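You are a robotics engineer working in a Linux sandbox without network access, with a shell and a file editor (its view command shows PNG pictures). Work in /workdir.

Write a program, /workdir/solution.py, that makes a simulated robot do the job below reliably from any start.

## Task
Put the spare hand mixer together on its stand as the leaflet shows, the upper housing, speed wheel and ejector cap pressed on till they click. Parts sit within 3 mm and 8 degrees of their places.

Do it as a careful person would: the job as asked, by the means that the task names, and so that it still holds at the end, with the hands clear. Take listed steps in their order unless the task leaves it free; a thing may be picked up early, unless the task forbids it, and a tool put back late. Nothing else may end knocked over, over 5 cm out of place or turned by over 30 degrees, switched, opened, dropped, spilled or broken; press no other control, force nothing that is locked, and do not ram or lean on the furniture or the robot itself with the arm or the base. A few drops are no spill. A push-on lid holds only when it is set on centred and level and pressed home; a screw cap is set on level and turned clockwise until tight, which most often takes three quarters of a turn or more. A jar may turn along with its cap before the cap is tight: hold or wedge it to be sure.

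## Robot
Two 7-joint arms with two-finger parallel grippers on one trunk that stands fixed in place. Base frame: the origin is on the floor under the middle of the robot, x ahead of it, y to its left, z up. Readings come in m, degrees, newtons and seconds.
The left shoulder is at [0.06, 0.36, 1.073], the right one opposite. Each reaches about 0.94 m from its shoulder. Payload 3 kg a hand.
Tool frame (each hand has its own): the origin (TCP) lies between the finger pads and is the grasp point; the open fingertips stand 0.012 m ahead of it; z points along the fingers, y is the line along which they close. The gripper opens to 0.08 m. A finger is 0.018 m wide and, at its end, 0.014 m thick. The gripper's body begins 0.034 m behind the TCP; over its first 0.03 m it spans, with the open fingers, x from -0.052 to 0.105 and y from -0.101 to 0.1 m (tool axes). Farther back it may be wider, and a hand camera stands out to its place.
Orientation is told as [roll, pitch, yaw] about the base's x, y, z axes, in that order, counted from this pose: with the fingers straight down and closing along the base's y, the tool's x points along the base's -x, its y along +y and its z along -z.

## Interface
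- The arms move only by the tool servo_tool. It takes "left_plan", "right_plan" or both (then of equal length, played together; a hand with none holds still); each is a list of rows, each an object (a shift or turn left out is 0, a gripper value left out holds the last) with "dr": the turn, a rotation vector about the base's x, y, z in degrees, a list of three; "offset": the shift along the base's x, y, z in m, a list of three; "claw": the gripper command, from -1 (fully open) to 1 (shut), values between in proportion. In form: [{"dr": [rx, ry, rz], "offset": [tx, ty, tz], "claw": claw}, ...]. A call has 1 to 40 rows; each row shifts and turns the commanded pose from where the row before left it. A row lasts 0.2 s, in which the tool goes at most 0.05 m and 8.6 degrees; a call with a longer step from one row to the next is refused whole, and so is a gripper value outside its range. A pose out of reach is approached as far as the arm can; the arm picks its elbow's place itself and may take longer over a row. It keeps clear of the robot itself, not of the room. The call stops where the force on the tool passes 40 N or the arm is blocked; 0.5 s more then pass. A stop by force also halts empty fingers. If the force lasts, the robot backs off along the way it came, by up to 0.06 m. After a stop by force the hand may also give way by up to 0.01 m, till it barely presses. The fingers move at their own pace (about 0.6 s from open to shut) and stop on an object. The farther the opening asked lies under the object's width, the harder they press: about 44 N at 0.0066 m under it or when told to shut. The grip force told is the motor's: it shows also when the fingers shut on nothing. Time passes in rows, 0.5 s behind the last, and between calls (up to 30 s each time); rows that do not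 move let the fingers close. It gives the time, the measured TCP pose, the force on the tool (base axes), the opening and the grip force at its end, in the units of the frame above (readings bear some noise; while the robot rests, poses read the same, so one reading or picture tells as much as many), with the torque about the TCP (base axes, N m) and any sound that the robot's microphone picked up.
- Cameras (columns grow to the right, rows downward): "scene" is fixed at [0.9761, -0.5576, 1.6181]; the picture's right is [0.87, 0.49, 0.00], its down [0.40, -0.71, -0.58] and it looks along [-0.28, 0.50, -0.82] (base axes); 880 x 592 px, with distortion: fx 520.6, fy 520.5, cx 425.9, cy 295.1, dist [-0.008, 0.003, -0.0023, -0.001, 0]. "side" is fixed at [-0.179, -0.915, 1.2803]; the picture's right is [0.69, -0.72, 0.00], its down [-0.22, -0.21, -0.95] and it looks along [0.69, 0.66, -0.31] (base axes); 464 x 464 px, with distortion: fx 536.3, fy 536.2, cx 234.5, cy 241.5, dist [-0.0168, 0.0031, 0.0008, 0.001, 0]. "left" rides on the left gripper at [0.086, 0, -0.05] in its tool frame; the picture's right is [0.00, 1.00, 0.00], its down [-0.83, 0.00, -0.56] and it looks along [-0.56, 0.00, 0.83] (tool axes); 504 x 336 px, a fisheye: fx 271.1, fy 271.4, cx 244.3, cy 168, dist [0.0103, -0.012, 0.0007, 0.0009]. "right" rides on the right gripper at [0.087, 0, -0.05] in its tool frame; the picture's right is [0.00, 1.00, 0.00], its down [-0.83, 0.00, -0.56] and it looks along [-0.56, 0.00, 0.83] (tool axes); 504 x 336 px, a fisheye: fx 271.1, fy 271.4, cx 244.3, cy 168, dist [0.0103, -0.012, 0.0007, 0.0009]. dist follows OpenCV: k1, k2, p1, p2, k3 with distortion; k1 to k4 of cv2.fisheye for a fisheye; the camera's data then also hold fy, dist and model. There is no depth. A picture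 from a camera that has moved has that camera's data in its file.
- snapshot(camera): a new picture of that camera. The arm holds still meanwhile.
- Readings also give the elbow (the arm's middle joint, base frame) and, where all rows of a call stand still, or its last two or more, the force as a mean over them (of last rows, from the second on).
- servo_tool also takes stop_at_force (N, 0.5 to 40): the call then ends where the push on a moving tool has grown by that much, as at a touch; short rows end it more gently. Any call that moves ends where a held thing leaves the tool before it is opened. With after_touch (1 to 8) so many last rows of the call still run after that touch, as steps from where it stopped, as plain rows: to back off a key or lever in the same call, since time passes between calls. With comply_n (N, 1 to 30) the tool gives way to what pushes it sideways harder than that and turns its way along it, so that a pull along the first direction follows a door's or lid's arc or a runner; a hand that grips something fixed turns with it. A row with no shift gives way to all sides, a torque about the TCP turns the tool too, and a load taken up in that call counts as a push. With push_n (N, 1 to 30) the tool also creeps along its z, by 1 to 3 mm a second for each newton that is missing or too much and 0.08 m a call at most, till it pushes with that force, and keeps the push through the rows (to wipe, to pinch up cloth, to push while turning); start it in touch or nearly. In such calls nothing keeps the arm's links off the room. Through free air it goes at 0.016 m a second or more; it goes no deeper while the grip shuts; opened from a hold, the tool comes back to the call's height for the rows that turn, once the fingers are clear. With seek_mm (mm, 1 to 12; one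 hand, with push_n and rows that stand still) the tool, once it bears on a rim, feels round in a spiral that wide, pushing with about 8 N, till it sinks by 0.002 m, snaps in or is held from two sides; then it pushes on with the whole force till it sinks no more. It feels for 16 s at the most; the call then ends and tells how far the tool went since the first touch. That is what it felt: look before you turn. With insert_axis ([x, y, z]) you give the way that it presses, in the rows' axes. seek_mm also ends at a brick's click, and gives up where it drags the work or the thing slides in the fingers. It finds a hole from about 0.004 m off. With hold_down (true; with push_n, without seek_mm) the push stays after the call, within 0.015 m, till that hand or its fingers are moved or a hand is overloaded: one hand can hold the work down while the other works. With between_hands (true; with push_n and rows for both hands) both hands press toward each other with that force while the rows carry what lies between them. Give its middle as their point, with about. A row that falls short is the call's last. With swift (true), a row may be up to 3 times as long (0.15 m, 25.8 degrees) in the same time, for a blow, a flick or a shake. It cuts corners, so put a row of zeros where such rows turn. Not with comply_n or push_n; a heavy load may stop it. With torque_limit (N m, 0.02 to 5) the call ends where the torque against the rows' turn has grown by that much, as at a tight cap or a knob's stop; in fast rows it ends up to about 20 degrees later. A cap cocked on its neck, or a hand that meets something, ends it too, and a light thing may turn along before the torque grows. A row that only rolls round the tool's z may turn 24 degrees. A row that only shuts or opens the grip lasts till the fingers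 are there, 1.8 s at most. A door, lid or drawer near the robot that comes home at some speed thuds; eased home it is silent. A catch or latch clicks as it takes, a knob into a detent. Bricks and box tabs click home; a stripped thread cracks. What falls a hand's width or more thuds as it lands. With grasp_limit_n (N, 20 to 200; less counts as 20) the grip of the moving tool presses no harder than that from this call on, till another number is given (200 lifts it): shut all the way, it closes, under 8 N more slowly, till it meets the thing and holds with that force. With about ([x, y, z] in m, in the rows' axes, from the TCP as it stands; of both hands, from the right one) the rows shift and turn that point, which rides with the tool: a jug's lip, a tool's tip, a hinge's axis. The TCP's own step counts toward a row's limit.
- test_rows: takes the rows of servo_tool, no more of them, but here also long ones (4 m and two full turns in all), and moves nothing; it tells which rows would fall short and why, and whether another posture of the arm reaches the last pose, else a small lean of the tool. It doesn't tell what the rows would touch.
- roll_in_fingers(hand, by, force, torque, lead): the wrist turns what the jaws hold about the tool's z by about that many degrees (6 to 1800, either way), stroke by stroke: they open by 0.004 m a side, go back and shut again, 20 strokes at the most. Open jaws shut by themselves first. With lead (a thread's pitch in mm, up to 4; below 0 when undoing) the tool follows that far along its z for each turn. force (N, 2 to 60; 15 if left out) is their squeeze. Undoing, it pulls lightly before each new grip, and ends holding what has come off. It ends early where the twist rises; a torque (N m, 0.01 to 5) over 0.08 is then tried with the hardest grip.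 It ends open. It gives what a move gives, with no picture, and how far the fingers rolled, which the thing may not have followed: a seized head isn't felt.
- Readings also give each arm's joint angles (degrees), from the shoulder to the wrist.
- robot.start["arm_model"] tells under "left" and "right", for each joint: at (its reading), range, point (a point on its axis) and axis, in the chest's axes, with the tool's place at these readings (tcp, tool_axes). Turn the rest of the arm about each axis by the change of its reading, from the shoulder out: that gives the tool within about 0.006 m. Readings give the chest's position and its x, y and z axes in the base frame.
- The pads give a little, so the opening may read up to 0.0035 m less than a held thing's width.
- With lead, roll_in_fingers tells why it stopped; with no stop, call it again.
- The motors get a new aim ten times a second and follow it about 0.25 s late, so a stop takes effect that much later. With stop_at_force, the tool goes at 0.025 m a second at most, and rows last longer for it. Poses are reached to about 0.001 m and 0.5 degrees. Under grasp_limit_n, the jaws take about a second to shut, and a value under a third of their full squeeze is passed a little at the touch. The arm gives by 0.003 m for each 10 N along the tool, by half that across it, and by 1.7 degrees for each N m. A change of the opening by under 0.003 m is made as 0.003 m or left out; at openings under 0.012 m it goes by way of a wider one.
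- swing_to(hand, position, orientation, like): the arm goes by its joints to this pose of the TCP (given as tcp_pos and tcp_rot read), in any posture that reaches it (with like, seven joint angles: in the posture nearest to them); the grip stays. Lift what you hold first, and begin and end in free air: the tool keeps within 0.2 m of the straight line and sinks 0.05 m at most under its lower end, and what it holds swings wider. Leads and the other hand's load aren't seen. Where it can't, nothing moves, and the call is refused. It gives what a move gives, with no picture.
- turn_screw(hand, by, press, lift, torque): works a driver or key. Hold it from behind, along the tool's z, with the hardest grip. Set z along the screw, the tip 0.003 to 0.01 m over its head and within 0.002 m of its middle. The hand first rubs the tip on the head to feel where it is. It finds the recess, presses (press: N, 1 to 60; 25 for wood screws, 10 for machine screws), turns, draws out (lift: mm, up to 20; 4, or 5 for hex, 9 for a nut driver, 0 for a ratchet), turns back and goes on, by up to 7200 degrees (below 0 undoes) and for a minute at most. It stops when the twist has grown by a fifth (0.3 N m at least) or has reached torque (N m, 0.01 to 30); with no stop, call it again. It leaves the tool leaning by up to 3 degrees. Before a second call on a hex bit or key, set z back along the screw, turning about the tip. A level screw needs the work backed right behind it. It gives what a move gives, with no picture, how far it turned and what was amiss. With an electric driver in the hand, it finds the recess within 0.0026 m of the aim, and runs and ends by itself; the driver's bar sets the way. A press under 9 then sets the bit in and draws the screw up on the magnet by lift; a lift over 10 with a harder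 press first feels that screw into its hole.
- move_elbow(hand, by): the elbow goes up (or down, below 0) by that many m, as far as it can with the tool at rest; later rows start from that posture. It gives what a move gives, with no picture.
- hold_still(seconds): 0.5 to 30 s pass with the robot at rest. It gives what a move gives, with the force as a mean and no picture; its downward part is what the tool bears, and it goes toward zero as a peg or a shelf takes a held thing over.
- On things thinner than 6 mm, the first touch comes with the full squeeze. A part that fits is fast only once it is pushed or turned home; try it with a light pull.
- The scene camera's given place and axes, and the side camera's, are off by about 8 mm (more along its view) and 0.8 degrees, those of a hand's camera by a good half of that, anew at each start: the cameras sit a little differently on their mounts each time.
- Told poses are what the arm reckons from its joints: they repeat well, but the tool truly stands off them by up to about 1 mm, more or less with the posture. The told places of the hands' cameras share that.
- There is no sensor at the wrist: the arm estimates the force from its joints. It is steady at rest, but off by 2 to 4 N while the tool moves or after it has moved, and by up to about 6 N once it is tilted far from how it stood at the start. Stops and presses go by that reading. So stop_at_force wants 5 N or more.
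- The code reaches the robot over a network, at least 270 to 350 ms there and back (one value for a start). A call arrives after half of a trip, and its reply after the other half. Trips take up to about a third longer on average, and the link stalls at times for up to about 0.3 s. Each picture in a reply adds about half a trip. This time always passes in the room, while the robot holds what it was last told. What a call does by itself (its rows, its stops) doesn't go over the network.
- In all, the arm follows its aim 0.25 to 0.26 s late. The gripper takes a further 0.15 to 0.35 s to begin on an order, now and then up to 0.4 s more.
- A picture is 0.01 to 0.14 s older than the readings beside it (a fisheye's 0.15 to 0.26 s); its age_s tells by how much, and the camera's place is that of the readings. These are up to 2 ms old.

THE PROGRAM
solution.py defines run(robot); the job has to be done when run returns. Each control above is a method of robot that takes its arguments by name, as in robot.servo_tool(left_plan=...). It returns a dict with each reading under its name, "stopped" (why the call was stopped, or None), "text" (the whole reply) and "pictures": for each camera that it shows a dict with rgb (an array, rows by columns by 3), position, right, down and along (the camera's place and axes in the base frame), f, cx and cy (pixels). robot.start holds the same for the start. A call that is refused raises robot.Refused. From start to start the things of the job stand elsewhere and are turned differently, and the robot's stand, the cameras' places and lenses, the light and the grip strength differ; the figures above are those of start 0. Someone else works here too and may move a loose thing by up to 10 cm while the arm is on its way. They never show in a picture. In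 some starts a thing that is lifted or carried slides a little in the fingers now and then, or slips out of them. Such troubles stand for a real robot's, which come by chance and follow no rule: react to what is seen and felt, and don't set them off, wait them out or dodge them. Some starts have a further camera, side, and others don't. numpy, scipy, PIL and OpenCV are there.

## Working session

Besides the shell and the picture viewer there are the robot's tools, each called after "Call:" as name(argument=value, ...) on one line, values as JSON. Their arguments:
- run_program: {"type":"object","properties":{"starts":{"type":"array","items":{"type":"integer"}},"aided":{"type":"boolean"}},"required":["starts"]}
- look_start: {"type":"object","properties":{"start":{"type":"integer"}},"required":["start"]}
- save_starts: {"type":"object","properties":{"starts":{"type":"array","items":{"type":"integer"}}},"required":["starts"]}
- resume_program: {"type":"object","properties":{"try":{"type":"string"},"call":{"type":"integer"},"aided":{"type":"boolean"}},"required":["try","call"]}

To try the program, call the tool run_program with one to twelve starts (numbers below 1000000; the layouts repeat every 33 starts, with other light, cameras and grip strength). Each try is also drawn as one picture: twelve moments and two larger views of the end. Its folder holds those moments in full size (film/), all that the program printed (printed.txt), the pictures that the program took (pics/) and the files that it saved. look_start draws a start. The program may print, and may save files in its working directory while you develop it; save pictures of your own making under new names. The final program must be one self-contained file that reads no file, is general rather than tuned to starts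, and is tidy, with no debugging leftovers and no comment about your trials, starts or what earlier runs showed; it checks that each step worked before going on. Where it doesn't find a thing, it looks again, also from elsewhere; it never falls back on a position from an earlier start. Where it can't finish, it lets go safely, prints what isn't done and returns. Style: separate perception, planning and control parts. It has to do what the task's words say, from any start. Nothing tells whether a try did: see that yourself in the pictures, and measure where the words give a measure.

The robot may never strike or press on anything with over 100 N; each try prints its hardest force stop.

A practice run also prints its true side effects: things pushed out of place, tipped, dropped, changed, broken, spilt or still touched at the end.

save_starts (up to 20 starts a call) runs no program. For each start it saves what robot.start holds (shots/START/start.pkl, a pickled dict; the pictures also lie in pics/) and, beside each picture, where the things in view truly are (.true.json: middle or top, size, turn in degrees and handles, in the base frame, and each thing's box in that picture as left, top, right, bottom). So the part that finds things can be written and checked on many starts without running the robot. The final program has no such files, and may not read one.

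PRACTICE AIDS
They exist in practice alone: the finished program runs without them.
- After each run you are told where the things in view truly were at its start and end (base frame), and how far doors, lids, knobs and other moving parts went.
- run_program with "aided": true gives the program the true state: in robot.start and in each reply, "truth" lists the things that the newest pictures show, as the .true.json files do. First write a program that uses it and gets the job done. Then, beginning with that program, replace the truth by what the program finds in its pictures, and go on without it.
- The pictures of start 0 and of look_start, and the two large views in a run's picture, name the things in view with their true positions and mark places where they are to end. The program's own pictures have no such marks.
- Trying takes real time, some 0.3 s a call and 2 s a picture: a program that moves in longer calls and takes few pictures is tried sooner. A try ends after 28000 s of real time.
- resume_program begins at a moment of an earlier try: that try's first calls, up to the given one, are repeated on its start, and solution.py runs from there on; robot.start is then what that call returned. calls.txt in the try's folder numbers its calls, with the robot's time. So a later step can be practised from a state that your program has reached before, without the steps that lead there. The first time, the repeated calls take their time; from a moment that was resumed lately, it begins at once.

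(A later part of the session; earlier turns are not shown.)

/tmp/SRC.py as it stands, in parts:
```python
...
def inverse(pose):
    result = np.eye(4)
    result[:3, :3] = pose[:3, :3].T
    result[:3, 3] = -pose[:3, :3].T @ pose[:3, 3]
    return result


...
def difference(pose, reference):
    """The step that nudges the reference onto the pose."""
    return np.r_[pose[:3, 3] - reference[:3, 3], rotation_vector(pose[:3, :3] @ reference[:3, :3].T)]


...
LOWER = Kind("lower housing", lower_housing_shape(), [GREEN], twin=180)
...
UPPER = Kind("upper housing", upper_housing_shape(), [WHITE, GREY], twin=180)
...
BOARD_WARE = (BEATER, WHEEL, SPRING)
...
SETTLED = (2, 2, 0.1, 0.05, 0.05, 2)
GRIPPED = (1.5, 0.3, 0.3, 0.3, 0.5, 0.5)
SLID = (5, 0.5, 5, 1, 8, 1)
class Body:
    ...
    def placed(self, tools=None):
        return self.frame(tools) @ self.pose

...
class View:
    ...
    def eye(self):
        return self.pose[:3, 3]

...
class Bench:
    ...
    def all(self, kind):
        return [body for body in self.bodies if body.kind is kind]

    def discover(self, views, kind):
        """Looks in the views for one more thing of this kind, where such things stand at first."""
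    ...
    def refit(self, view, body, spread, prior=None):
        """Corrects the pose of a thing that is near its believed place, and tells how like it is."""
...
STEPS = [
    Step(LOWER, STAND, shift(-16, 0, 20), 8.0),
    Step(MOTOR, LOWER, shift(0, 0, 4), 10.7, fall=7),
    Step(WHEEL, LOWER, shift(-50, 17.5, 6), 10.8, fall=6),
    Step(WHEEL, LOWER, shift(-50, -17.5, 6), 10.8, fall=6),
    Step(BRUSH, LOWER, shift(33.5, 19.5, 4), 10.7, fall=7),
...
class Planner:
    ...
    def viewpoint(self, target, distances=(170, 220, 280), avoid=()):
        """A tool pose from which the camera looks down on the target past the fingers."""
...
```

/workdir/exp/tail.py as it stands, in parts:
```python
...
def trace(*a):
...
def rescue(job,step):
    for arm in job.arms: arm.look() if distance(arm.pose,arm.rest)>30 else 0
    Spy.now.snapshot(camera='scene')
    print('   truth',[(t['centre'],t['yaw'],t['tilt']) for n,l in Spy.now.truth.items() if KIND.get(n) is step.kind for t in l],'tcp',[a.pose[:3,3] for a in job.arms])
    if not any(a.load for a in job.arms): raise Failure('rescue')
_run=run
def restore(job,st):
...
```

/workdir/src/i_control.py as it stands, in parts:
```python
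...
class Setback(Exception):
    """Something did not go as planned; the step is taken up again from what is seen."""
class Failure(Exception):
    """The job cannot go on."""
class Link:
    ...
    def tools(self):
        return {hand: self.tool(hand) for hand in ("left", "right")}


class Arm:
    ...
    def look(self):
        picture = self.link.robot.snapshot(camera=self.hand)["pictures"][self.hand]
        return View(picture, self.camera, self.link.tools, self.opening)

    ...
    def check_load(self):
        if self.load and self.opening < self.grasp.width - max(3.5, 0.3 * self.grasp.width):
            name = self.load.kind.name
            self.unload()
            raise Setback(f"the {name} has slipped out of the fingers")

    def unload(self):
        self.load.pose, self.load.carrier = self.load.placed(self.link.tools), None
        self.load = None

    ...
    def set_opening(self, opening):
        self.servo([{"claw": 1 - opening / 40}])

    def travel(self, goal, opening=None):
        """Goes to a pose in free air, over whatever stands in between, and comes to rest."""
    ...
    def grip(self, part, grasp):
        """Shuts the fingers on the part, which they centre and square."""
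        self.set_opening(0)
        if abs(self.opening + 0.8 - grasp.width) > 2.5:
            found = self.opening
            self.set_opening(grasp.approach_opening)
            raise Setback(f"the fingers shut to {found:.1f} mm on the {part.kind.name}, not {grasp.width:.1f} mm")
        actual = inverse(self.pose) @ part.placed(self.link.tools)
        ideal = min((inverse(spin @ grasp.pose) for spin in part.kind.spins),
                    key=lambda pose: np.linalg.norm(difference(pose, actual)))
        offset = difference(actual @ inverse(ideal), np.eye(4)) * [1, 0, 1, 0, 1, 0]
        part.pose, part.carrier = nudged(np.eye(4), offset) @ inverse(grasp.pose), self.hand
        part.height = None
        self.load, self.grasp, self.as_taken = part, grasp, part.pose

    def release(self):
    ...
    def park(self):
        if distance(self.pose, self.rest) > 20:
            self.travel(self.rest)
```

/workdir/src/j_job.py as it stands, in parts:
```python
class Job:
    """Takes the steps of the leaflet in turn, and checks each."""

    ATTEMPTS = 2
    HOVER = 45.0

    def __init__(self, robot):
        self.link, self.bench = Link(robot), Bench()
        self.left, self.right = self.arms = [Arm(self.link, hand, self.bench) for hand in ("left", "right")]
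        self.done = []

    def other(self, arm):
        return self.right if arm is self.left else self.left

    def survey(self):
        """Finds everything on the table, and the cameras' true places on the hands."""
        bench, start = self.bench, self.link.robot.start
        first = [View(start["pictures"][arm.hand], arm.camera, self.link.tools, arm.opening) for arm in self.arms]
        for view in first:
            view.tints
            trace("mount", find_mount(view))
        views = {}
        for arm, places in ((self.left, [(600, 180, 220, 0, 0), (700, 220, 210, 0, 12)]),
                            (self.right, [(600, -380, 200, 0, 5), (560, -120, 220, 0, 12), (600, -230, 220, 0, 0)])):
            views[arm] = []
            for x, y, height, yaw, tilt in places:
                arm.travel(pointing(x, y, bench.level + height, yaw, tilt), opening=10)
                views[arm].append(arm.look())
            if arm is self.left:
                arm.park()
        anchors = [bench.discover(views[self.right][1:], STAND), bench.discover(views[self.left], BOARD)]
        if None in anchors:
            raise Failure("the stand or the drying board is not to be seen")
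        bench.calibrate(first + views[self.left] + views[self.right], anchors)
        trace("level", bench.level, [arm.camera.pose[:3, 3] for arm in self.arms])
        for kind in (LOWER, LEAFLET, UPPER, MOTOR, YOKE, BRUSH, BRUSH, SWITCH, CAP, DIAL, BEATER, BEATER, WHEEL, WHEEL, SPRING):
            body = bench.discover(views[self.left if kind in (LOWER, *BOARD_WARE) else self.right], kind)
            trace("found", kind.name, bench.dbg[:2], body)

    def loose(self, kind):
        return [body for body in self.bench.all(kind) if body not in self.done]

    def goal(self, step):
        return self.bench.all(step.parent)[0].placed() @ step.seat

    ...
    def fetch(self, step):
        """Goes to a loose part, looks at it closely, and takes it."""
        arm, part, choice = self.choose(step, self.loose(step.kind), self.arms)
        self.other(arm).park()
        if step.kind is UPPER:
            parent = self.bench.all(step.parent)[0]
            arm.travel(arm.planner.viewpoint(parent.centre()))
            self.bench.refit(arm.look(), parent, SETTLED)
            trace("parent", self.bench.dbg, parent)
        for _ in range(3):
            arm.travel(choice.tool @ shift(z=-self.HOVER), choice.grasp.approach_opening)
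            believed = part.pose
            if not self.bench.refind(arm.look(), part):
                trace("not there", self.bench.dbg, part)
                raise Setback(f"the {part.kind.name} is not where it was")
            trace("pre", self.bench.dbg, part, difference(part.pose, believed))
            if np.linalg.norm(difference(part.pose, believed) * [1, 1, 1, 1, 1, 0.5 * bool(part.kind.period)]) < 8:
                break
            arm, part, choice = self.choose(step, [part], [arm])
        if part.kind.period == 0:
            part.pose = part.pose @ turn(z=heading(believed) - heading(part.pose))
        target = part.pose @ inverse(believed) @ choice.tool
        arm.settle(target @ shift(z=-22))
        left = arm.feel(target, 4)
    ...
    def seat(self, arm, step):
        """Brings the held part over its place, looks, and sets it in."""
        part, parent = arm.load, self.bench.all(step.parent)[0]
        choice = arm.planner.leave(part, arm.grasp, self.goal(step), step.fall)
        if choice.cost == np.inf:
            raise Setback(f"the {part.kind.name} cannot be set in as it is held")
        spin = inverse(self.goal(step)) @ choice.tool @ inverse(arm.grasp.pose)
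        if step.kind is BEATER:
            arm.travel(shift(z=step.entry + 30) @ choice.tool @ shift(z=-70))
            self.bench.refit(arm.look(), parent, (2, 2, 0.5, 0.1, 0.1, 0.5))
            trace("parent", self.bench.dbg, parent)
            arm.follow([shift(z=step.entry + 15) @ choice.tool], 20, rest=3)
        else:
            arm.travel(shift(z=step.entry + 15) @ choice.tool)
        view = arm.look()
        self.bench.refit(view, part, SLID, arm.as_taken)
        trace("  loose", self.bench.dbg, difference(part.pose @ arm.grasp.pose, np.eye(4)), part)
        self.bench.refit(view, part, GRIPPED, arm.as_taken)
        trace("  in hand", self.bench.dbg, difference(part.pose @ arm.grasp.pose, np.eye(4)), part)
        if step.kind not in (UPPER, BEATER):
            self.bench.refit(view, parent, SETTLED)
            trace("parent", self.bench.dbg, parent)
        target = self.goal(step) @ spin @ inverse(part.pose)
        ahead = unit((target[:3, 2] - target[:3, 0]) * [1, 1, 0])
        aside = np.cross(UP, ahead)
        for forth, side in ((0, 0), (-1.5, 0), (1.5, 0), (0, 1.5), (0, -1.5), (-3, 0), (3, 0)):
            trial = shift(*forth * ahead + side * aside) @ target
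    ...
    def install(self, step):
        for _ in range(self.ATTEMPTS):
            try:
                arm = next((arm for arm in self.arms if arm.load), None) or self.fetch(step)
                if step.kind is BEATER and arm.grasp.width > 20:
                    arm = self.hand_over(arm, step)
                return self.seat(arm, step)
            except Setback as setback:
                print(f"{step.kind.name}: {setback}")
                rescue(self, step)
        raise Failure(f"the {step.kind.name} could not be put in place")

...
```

Call:
resume_program(try="014_start0", call=228, aided=true)

```text
start 0: the program ran to its end; ended at 716 s after 54 calls; force stops 0; side effects: none; picture: runs/015_start0/film.png
truly, at the start (base frame, m): lower mixer housing middle [0.639, 0.16, 0.757], turned -89.0 degrees; worm wheel middle [0.776, 0.181, 0.77], turned -87.0 degrees; brush holder middle [0.661, -0.184, 0.758], turned -125.0 degrees; spare beater middle [0.851, 0.23, 0.819], turned -87.0 degrees; worm wheel middle [0.779, 0.121, 0.77], turned -87.0 degrees; brush holder middle [0.739, -0.263, 0.758], turned -94.0 degrees; spare beater middle [0.855, 0.15, 0.819], turned -87.0 degrees; mixer motor middle [0.665, -0.028, 0.758], turned -92.0 degrees; speed switch middle [0.629, -0.428, 0.759], turned -73.0 degrees; ejector yoke middle [0.61, -0.127, 0.752], turned -67.0 degrees; ejector spring middle [0.773, 0.236, 0.756], turned -87.0 degrees; upper mixer housing middle [0.816, -0.416, 0.791], turned -78.0 degrees; speed wheel middle [0.657, -0.27, 0.747], turned -65.0 degrees; ejector cap middle [0.676, -0.406, 0.749], turned -120.0 degrees; drying board middle [0.817, 0.158, 0.756], turned -87.0 degrees; mixer stand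 middle [0.764, -0.106, 0.763], turned -90.0 degrees
truly, at the end (base frame, m): lower mixer housing middle [0.765, -0.09, 0.777], turned -90.0 degrees; worm wheel middle [0.748, -0.04, 0.788], turned -74.0 degrees; brush holder middle [0.746, -0.124, 0.782], turned -91.0 degrees; spare beater middle [0.737, -0.208, 0.831], turned -178.0 degrees; worm wheel middle [0.783, -0.04, 0.788], turned -102.0 degrees; brush holder middle [0.784, -0.123, 0.782], turned -90.0 degrees; spare beater middle [0.792, -0.208, 0.831], turned -179.0 degrees; mixer motor middle [0.765, -0.087, 0.782], turned -90.0 degrees; speed switch middle [0.765, -0.164, 0.783], turned -90.0 degrees; ejector yoke middle [0.766, -0.039, 0.81], turned -90.0 degrees; upper mixer housing middle [0.765, -0.09, 0.84], turned -90.0 degrees; speed wheel middle [0.765, -0.07, 0.889], turned -16.0 degrees; ejector cap middle [0.765, -0.034, 0.891], turned -118.0 degrees
[0] == beater 567.00
[2]   in hand [0.71] [ 1.6 -0.1 -1.7  0.3  0.5  0.5] err[-0.5  0.3  0.4] yaw-0 lean1/2
[2] handover 1.00 [ 0.1  1.  -0.1] [-1.   0.2 -0.1]
[6]   taker sees [0.6] [ 1.3  0.3 -1.4  1.3 -0.1 -0.9] err[ 1.6 -1.  -1.1] yaw-1 lean2/2
[14] parent [0.43] err[ 1.6 -2.9  0.2] yaw-0 lean0/0
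[16]   loose [0.47] [ 1.5 -0.1  1.9  0.3  1.3 -0.1] err[-0.   0.4 -0.4] yaw-1 lean1/0
[16]   in hand [0.47] [ 2.  -0.1  0.6  0.2 -0.  -0.1] err[-0.2 -0.4  0.2] yaw-1 lean0/0
[18] down (0, 0) 0.74 planned 0.00 [-0.5  1.6  0.7  0.2 -0.   0.2] [-2.3, 0.5, 3.3]
[22] seated 0.52 [-0.1  0.   0.1 -0.1  0.1  1.2] err[ 1.3 -3.  -0.2] yaw-0 lean0/0
[22] == beater 621.10
[25] pre [0.71] err[ 1.  -0.3 -0.1] yaw-0 lean0/2 [-0.1  0.2  0.   0.  -0.5  0.6]
[29] at part -0.02 [-0.1 -0.4 -0.1 -0.  -0.2  0. ]
[30] gripped 43.80 [ 0.1  0.  -0.   0.  -0.1  0. ]
[31]   loose [0.76] [ 1.1 -0.1 -1.1  0.1 -1.6  0.2] err[ 1.7 -0.4  0. ] yaw-1 lean2/2
[34]   in hand [0.7] [ 1.4 -0.1 -1.  -0.2  0.1  0. ] err[-0.3 -0.7 -0.3] yaw-1 lean0/2
[34] handover 0.00 [-0.1  1.   0. ] [-1.  0. -0.]
[37]   taker sees [0.48] [ 1.8  0.8 -0.6  1.  -0.3 -1.3] err[ 1.1 -1.1 -0.8] yaw-2 lean1/2
[45] parent [0.32] err[ 1.6 -2.9  0.1] yaw-0 lean0/0
[47]   loose [0.39] [ 0.9 -0.   1.2  0.   0.6 -0.1] err[ 0.7 -1.  -0.8] yaw-2 lean1/1
[47]   in hand [0.35] [ 1.3  0.   0.5  0.1 -0.2 -0.1] err[ 0.7 -1.5 -0.5] yaw-2 lean0/1
[49] down (0, 0) 0.29 planned 0.00 [-0.2  0.9  0.3  0.1 -0.2 -0. ] [-2.6, 1.4, 3.9]
[53] seated 0.57 [-0.6  1.  -0.1  0.2  0.2 -2.3] err[ 0.8 -2.3 -0.5] yaw-5 lean0/0
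```

View /workdir/runs/015_start0/film.png

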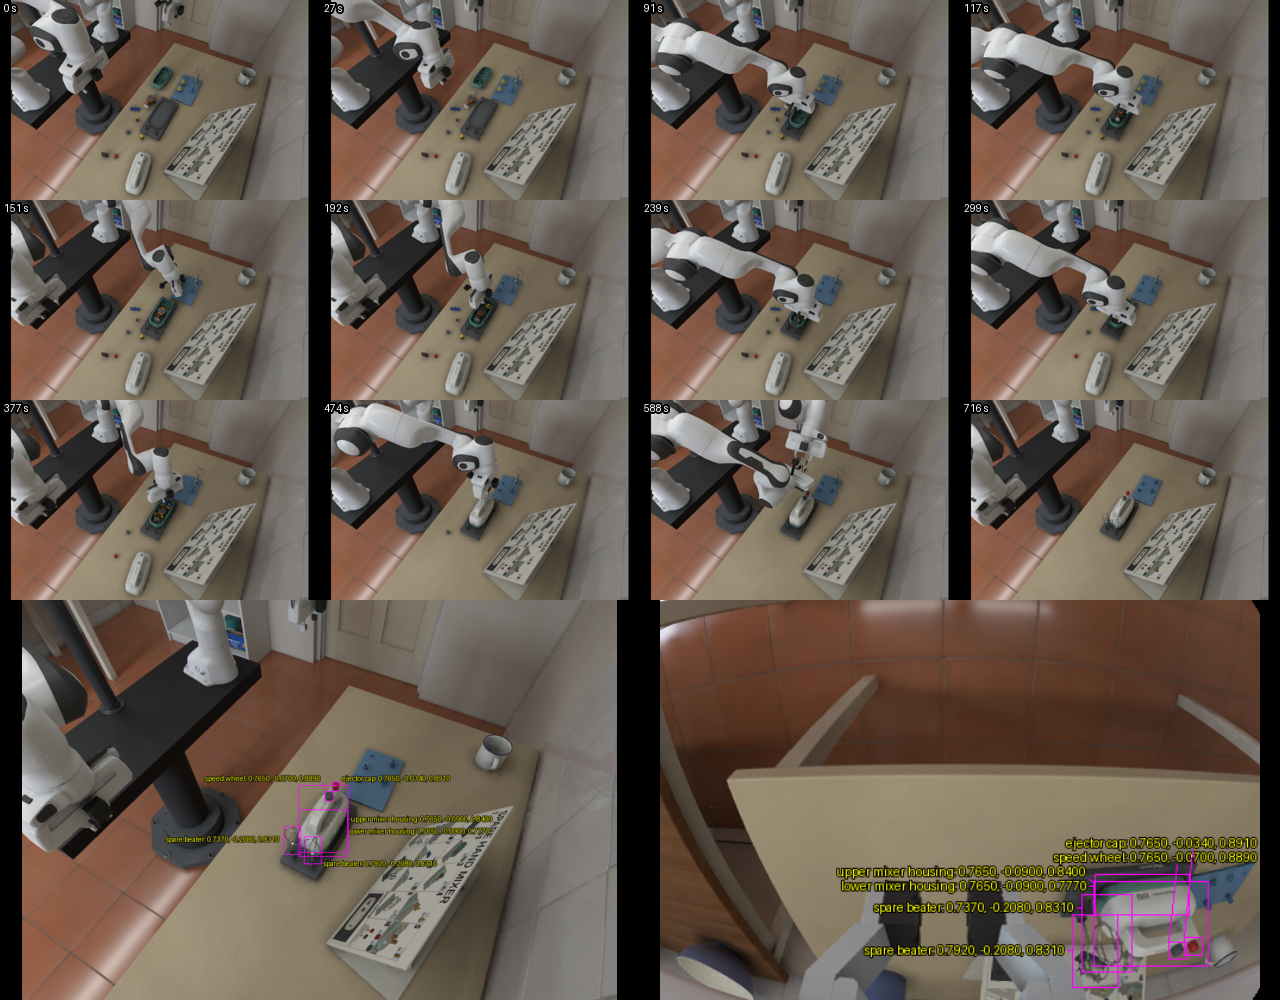

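```bash
cd /workdir && python - <<'EOF'
p='src/j_job.py';s=open(p).read()
s=s.replace("""                raise Setback(f"the {part.kind.name} is not where it was")
""","""                self.search(part)
                raise Setback(f"the {part.kind.name} was not where it had been")
""")
s=s.replace("""    def loose(self, kind):""","""    def search(self, part):
        \"\"\"Looks round for a part that is not where it was believed to be.\"\"\"
        self.bench.bodies.remove(part)
        centre = np.r_[part.centre()[:2], self.bench.level]
        arm, views = self.left if centre[1] > 40 else self.right, []
        self.other(arm).park()
        for _ in range(3):
            tool = arm.planner.viewpoint(centre, (280, 220, 340), [view.tools[arm.hand] for view in views])
            if tool is not None:
                arm.travel(tool, 10)
                views.append(arm.look())
                found = self.bench.discover(views, part.kind)
                trace("search", self.bench.dbg[:2], found)
                if found:
                    return
        rescue(self, part)
        raise Failure(f"the {part.kind.name} is not to be found")

    def loose(self, kind):""")
s=s.replace("""                rescue(self, step)
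""","""                if "slipped" in str(setback):
                    rescue(self, step)
                    self.search(self.link.lost)
""")
s=s.replace("ATTEMPTS = 2","ATTEMPTS = 3")
s=s.replace("""        believed = part.pose
        self.bench.refit(arm.look(), part, SLID)
        trace("  loose", self.bench.dbg, difference(part.pose @ choice.grasp.pose, np.eye(4)), part)
        part.pose = believed
        arm.lift""","""        arm.look()
        trace("  taken", part)
        arm.lift""")
s=s.replace("""            self.bench.refit(arm.look(), parent, (2, 2, 0.5, 0.1, 0.1, 0.5))
            trace("parent", self.bench.dbg, parent)
""","")
s=s.replace("""        self.bench.refit(view, part, SLID, arm.as_taken)
        trace("  loose", self.bench.dbg, difference(part.pose @ arm.grasp.pose, np.eye(4)), part)
        self.bench.refit(view, part, GRIPPED, arm.as_taken)
""","""        trace("  as taken", arm.opening, part)
        self.bench.refit(view, part, SLID, arm.as_taken)
        trace("  loose", self.bench.dbg, difference(part.pose @ arm.grasp.pose, np.eye(4)), part)
        self.bench.refit(view, part, SLID if step.kind is UPPER else GRIPPED, arm.as_taken)
""")
s=s.replace("""        if step.kind is UPPER:
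            parent = self.bench.all(step.parent)[0]
            arm.travel(arm.planner.viewpoint(parent.centre()))
            self.bench.refit(arm.look(), parent, SETTLED)
            trace("parent", self.bench.dbg, parent)
""","""        if step.kind is UPPER or step is STEPS[-2]:
            self.other(self.right).park()
            parent = self.bench.all(step.parent)[0]
            self.right.travel(self.right.planner.viewpoint(self.goal(step)[:3, 3]), 10)
            self.bench.refit(self.right.look(), parent, SETTLED)
            trace("parent", self.bench.dbg, parent)
        self.other(arm).park()
""").replace("""self.arms)
        self.other(arm).park()
        if step""","""self.arms)
        if step""")
s=s.replace("""            trace("found", kind.name, bench.dbg[:2], body)
""","""            if not body:
                trace("NOT FOUND", kind.name, bench.dbg[:2])
                arm = self.left if kind in (LOWER, *BOARD_WARE) else self.right
                if kind in BOARD_WARE:
                    self.other(arm).park()
                    arm.travel(arm.planner.viewpoint(anchors[1].centre(), (220, 280)))
                    views[arm].append(arm.look())
                    body = bench.discover(views[arm][-1:], kind)
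                    trace("found", kind.name, bench.dbg[:2], body)
""")
open(p,'w').write(s)
p='src/i_control.py';s=open(p).read()
s=s.replace("""            self.unload()
            raise Setback(f"the {name} has slipped""","""            self.link.lost = self.load
            self.unload()
            raise Setback(f"the {name} has slipped""")
s=s.replace("""        if abs(self.opening + 0.8 - grasp.width) > 2.5:
            found = self.opening
            self.set_opening(grasp.approach_opening)
            raise Setback(f"the fingers shut to {found:.1f} mm on the {part.kind.name}, not {grasp.width:.1f} mm")
        actual = inverse(self.pose) @ part.placed(self.link.tools)
        ideal = min((inverse(spin @ grasp.pose) for spin in part.kind.spins),
                    key=lambda pose: np.linalg.norm(difference(pose, actual)))
""","""        actual = inverse(self.pose) @ part.placed(self.link.tools)
        ideal = min((inverse(spin @ grasp.pose) for spin in part.kind.spins),
                    key=lambda pose: np.linalg.norm(difference(pose, actual)))
        found, slant = self.opening, abs(difference(actual, ideal)[3])
        if not -3.3 < found - grasp.width < 1.7 + 0.3 * slant:
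            self.set_opening(grasp.approach_opening)
            raise Setback(f"the fingers shut to {found:.1f} mm on the {part.kind.name}, not {grasp.width:.1f} mm")
""")
open(p,'w').write(s)
p='exp/tail.py';s=open(p).read()
s=s.replace("""    if not any(a.load for a in job.arms): raise Failure('rescue')
""","")
open(p,'w').write(s)
EOF
./mk
```

```text
(no output)
```

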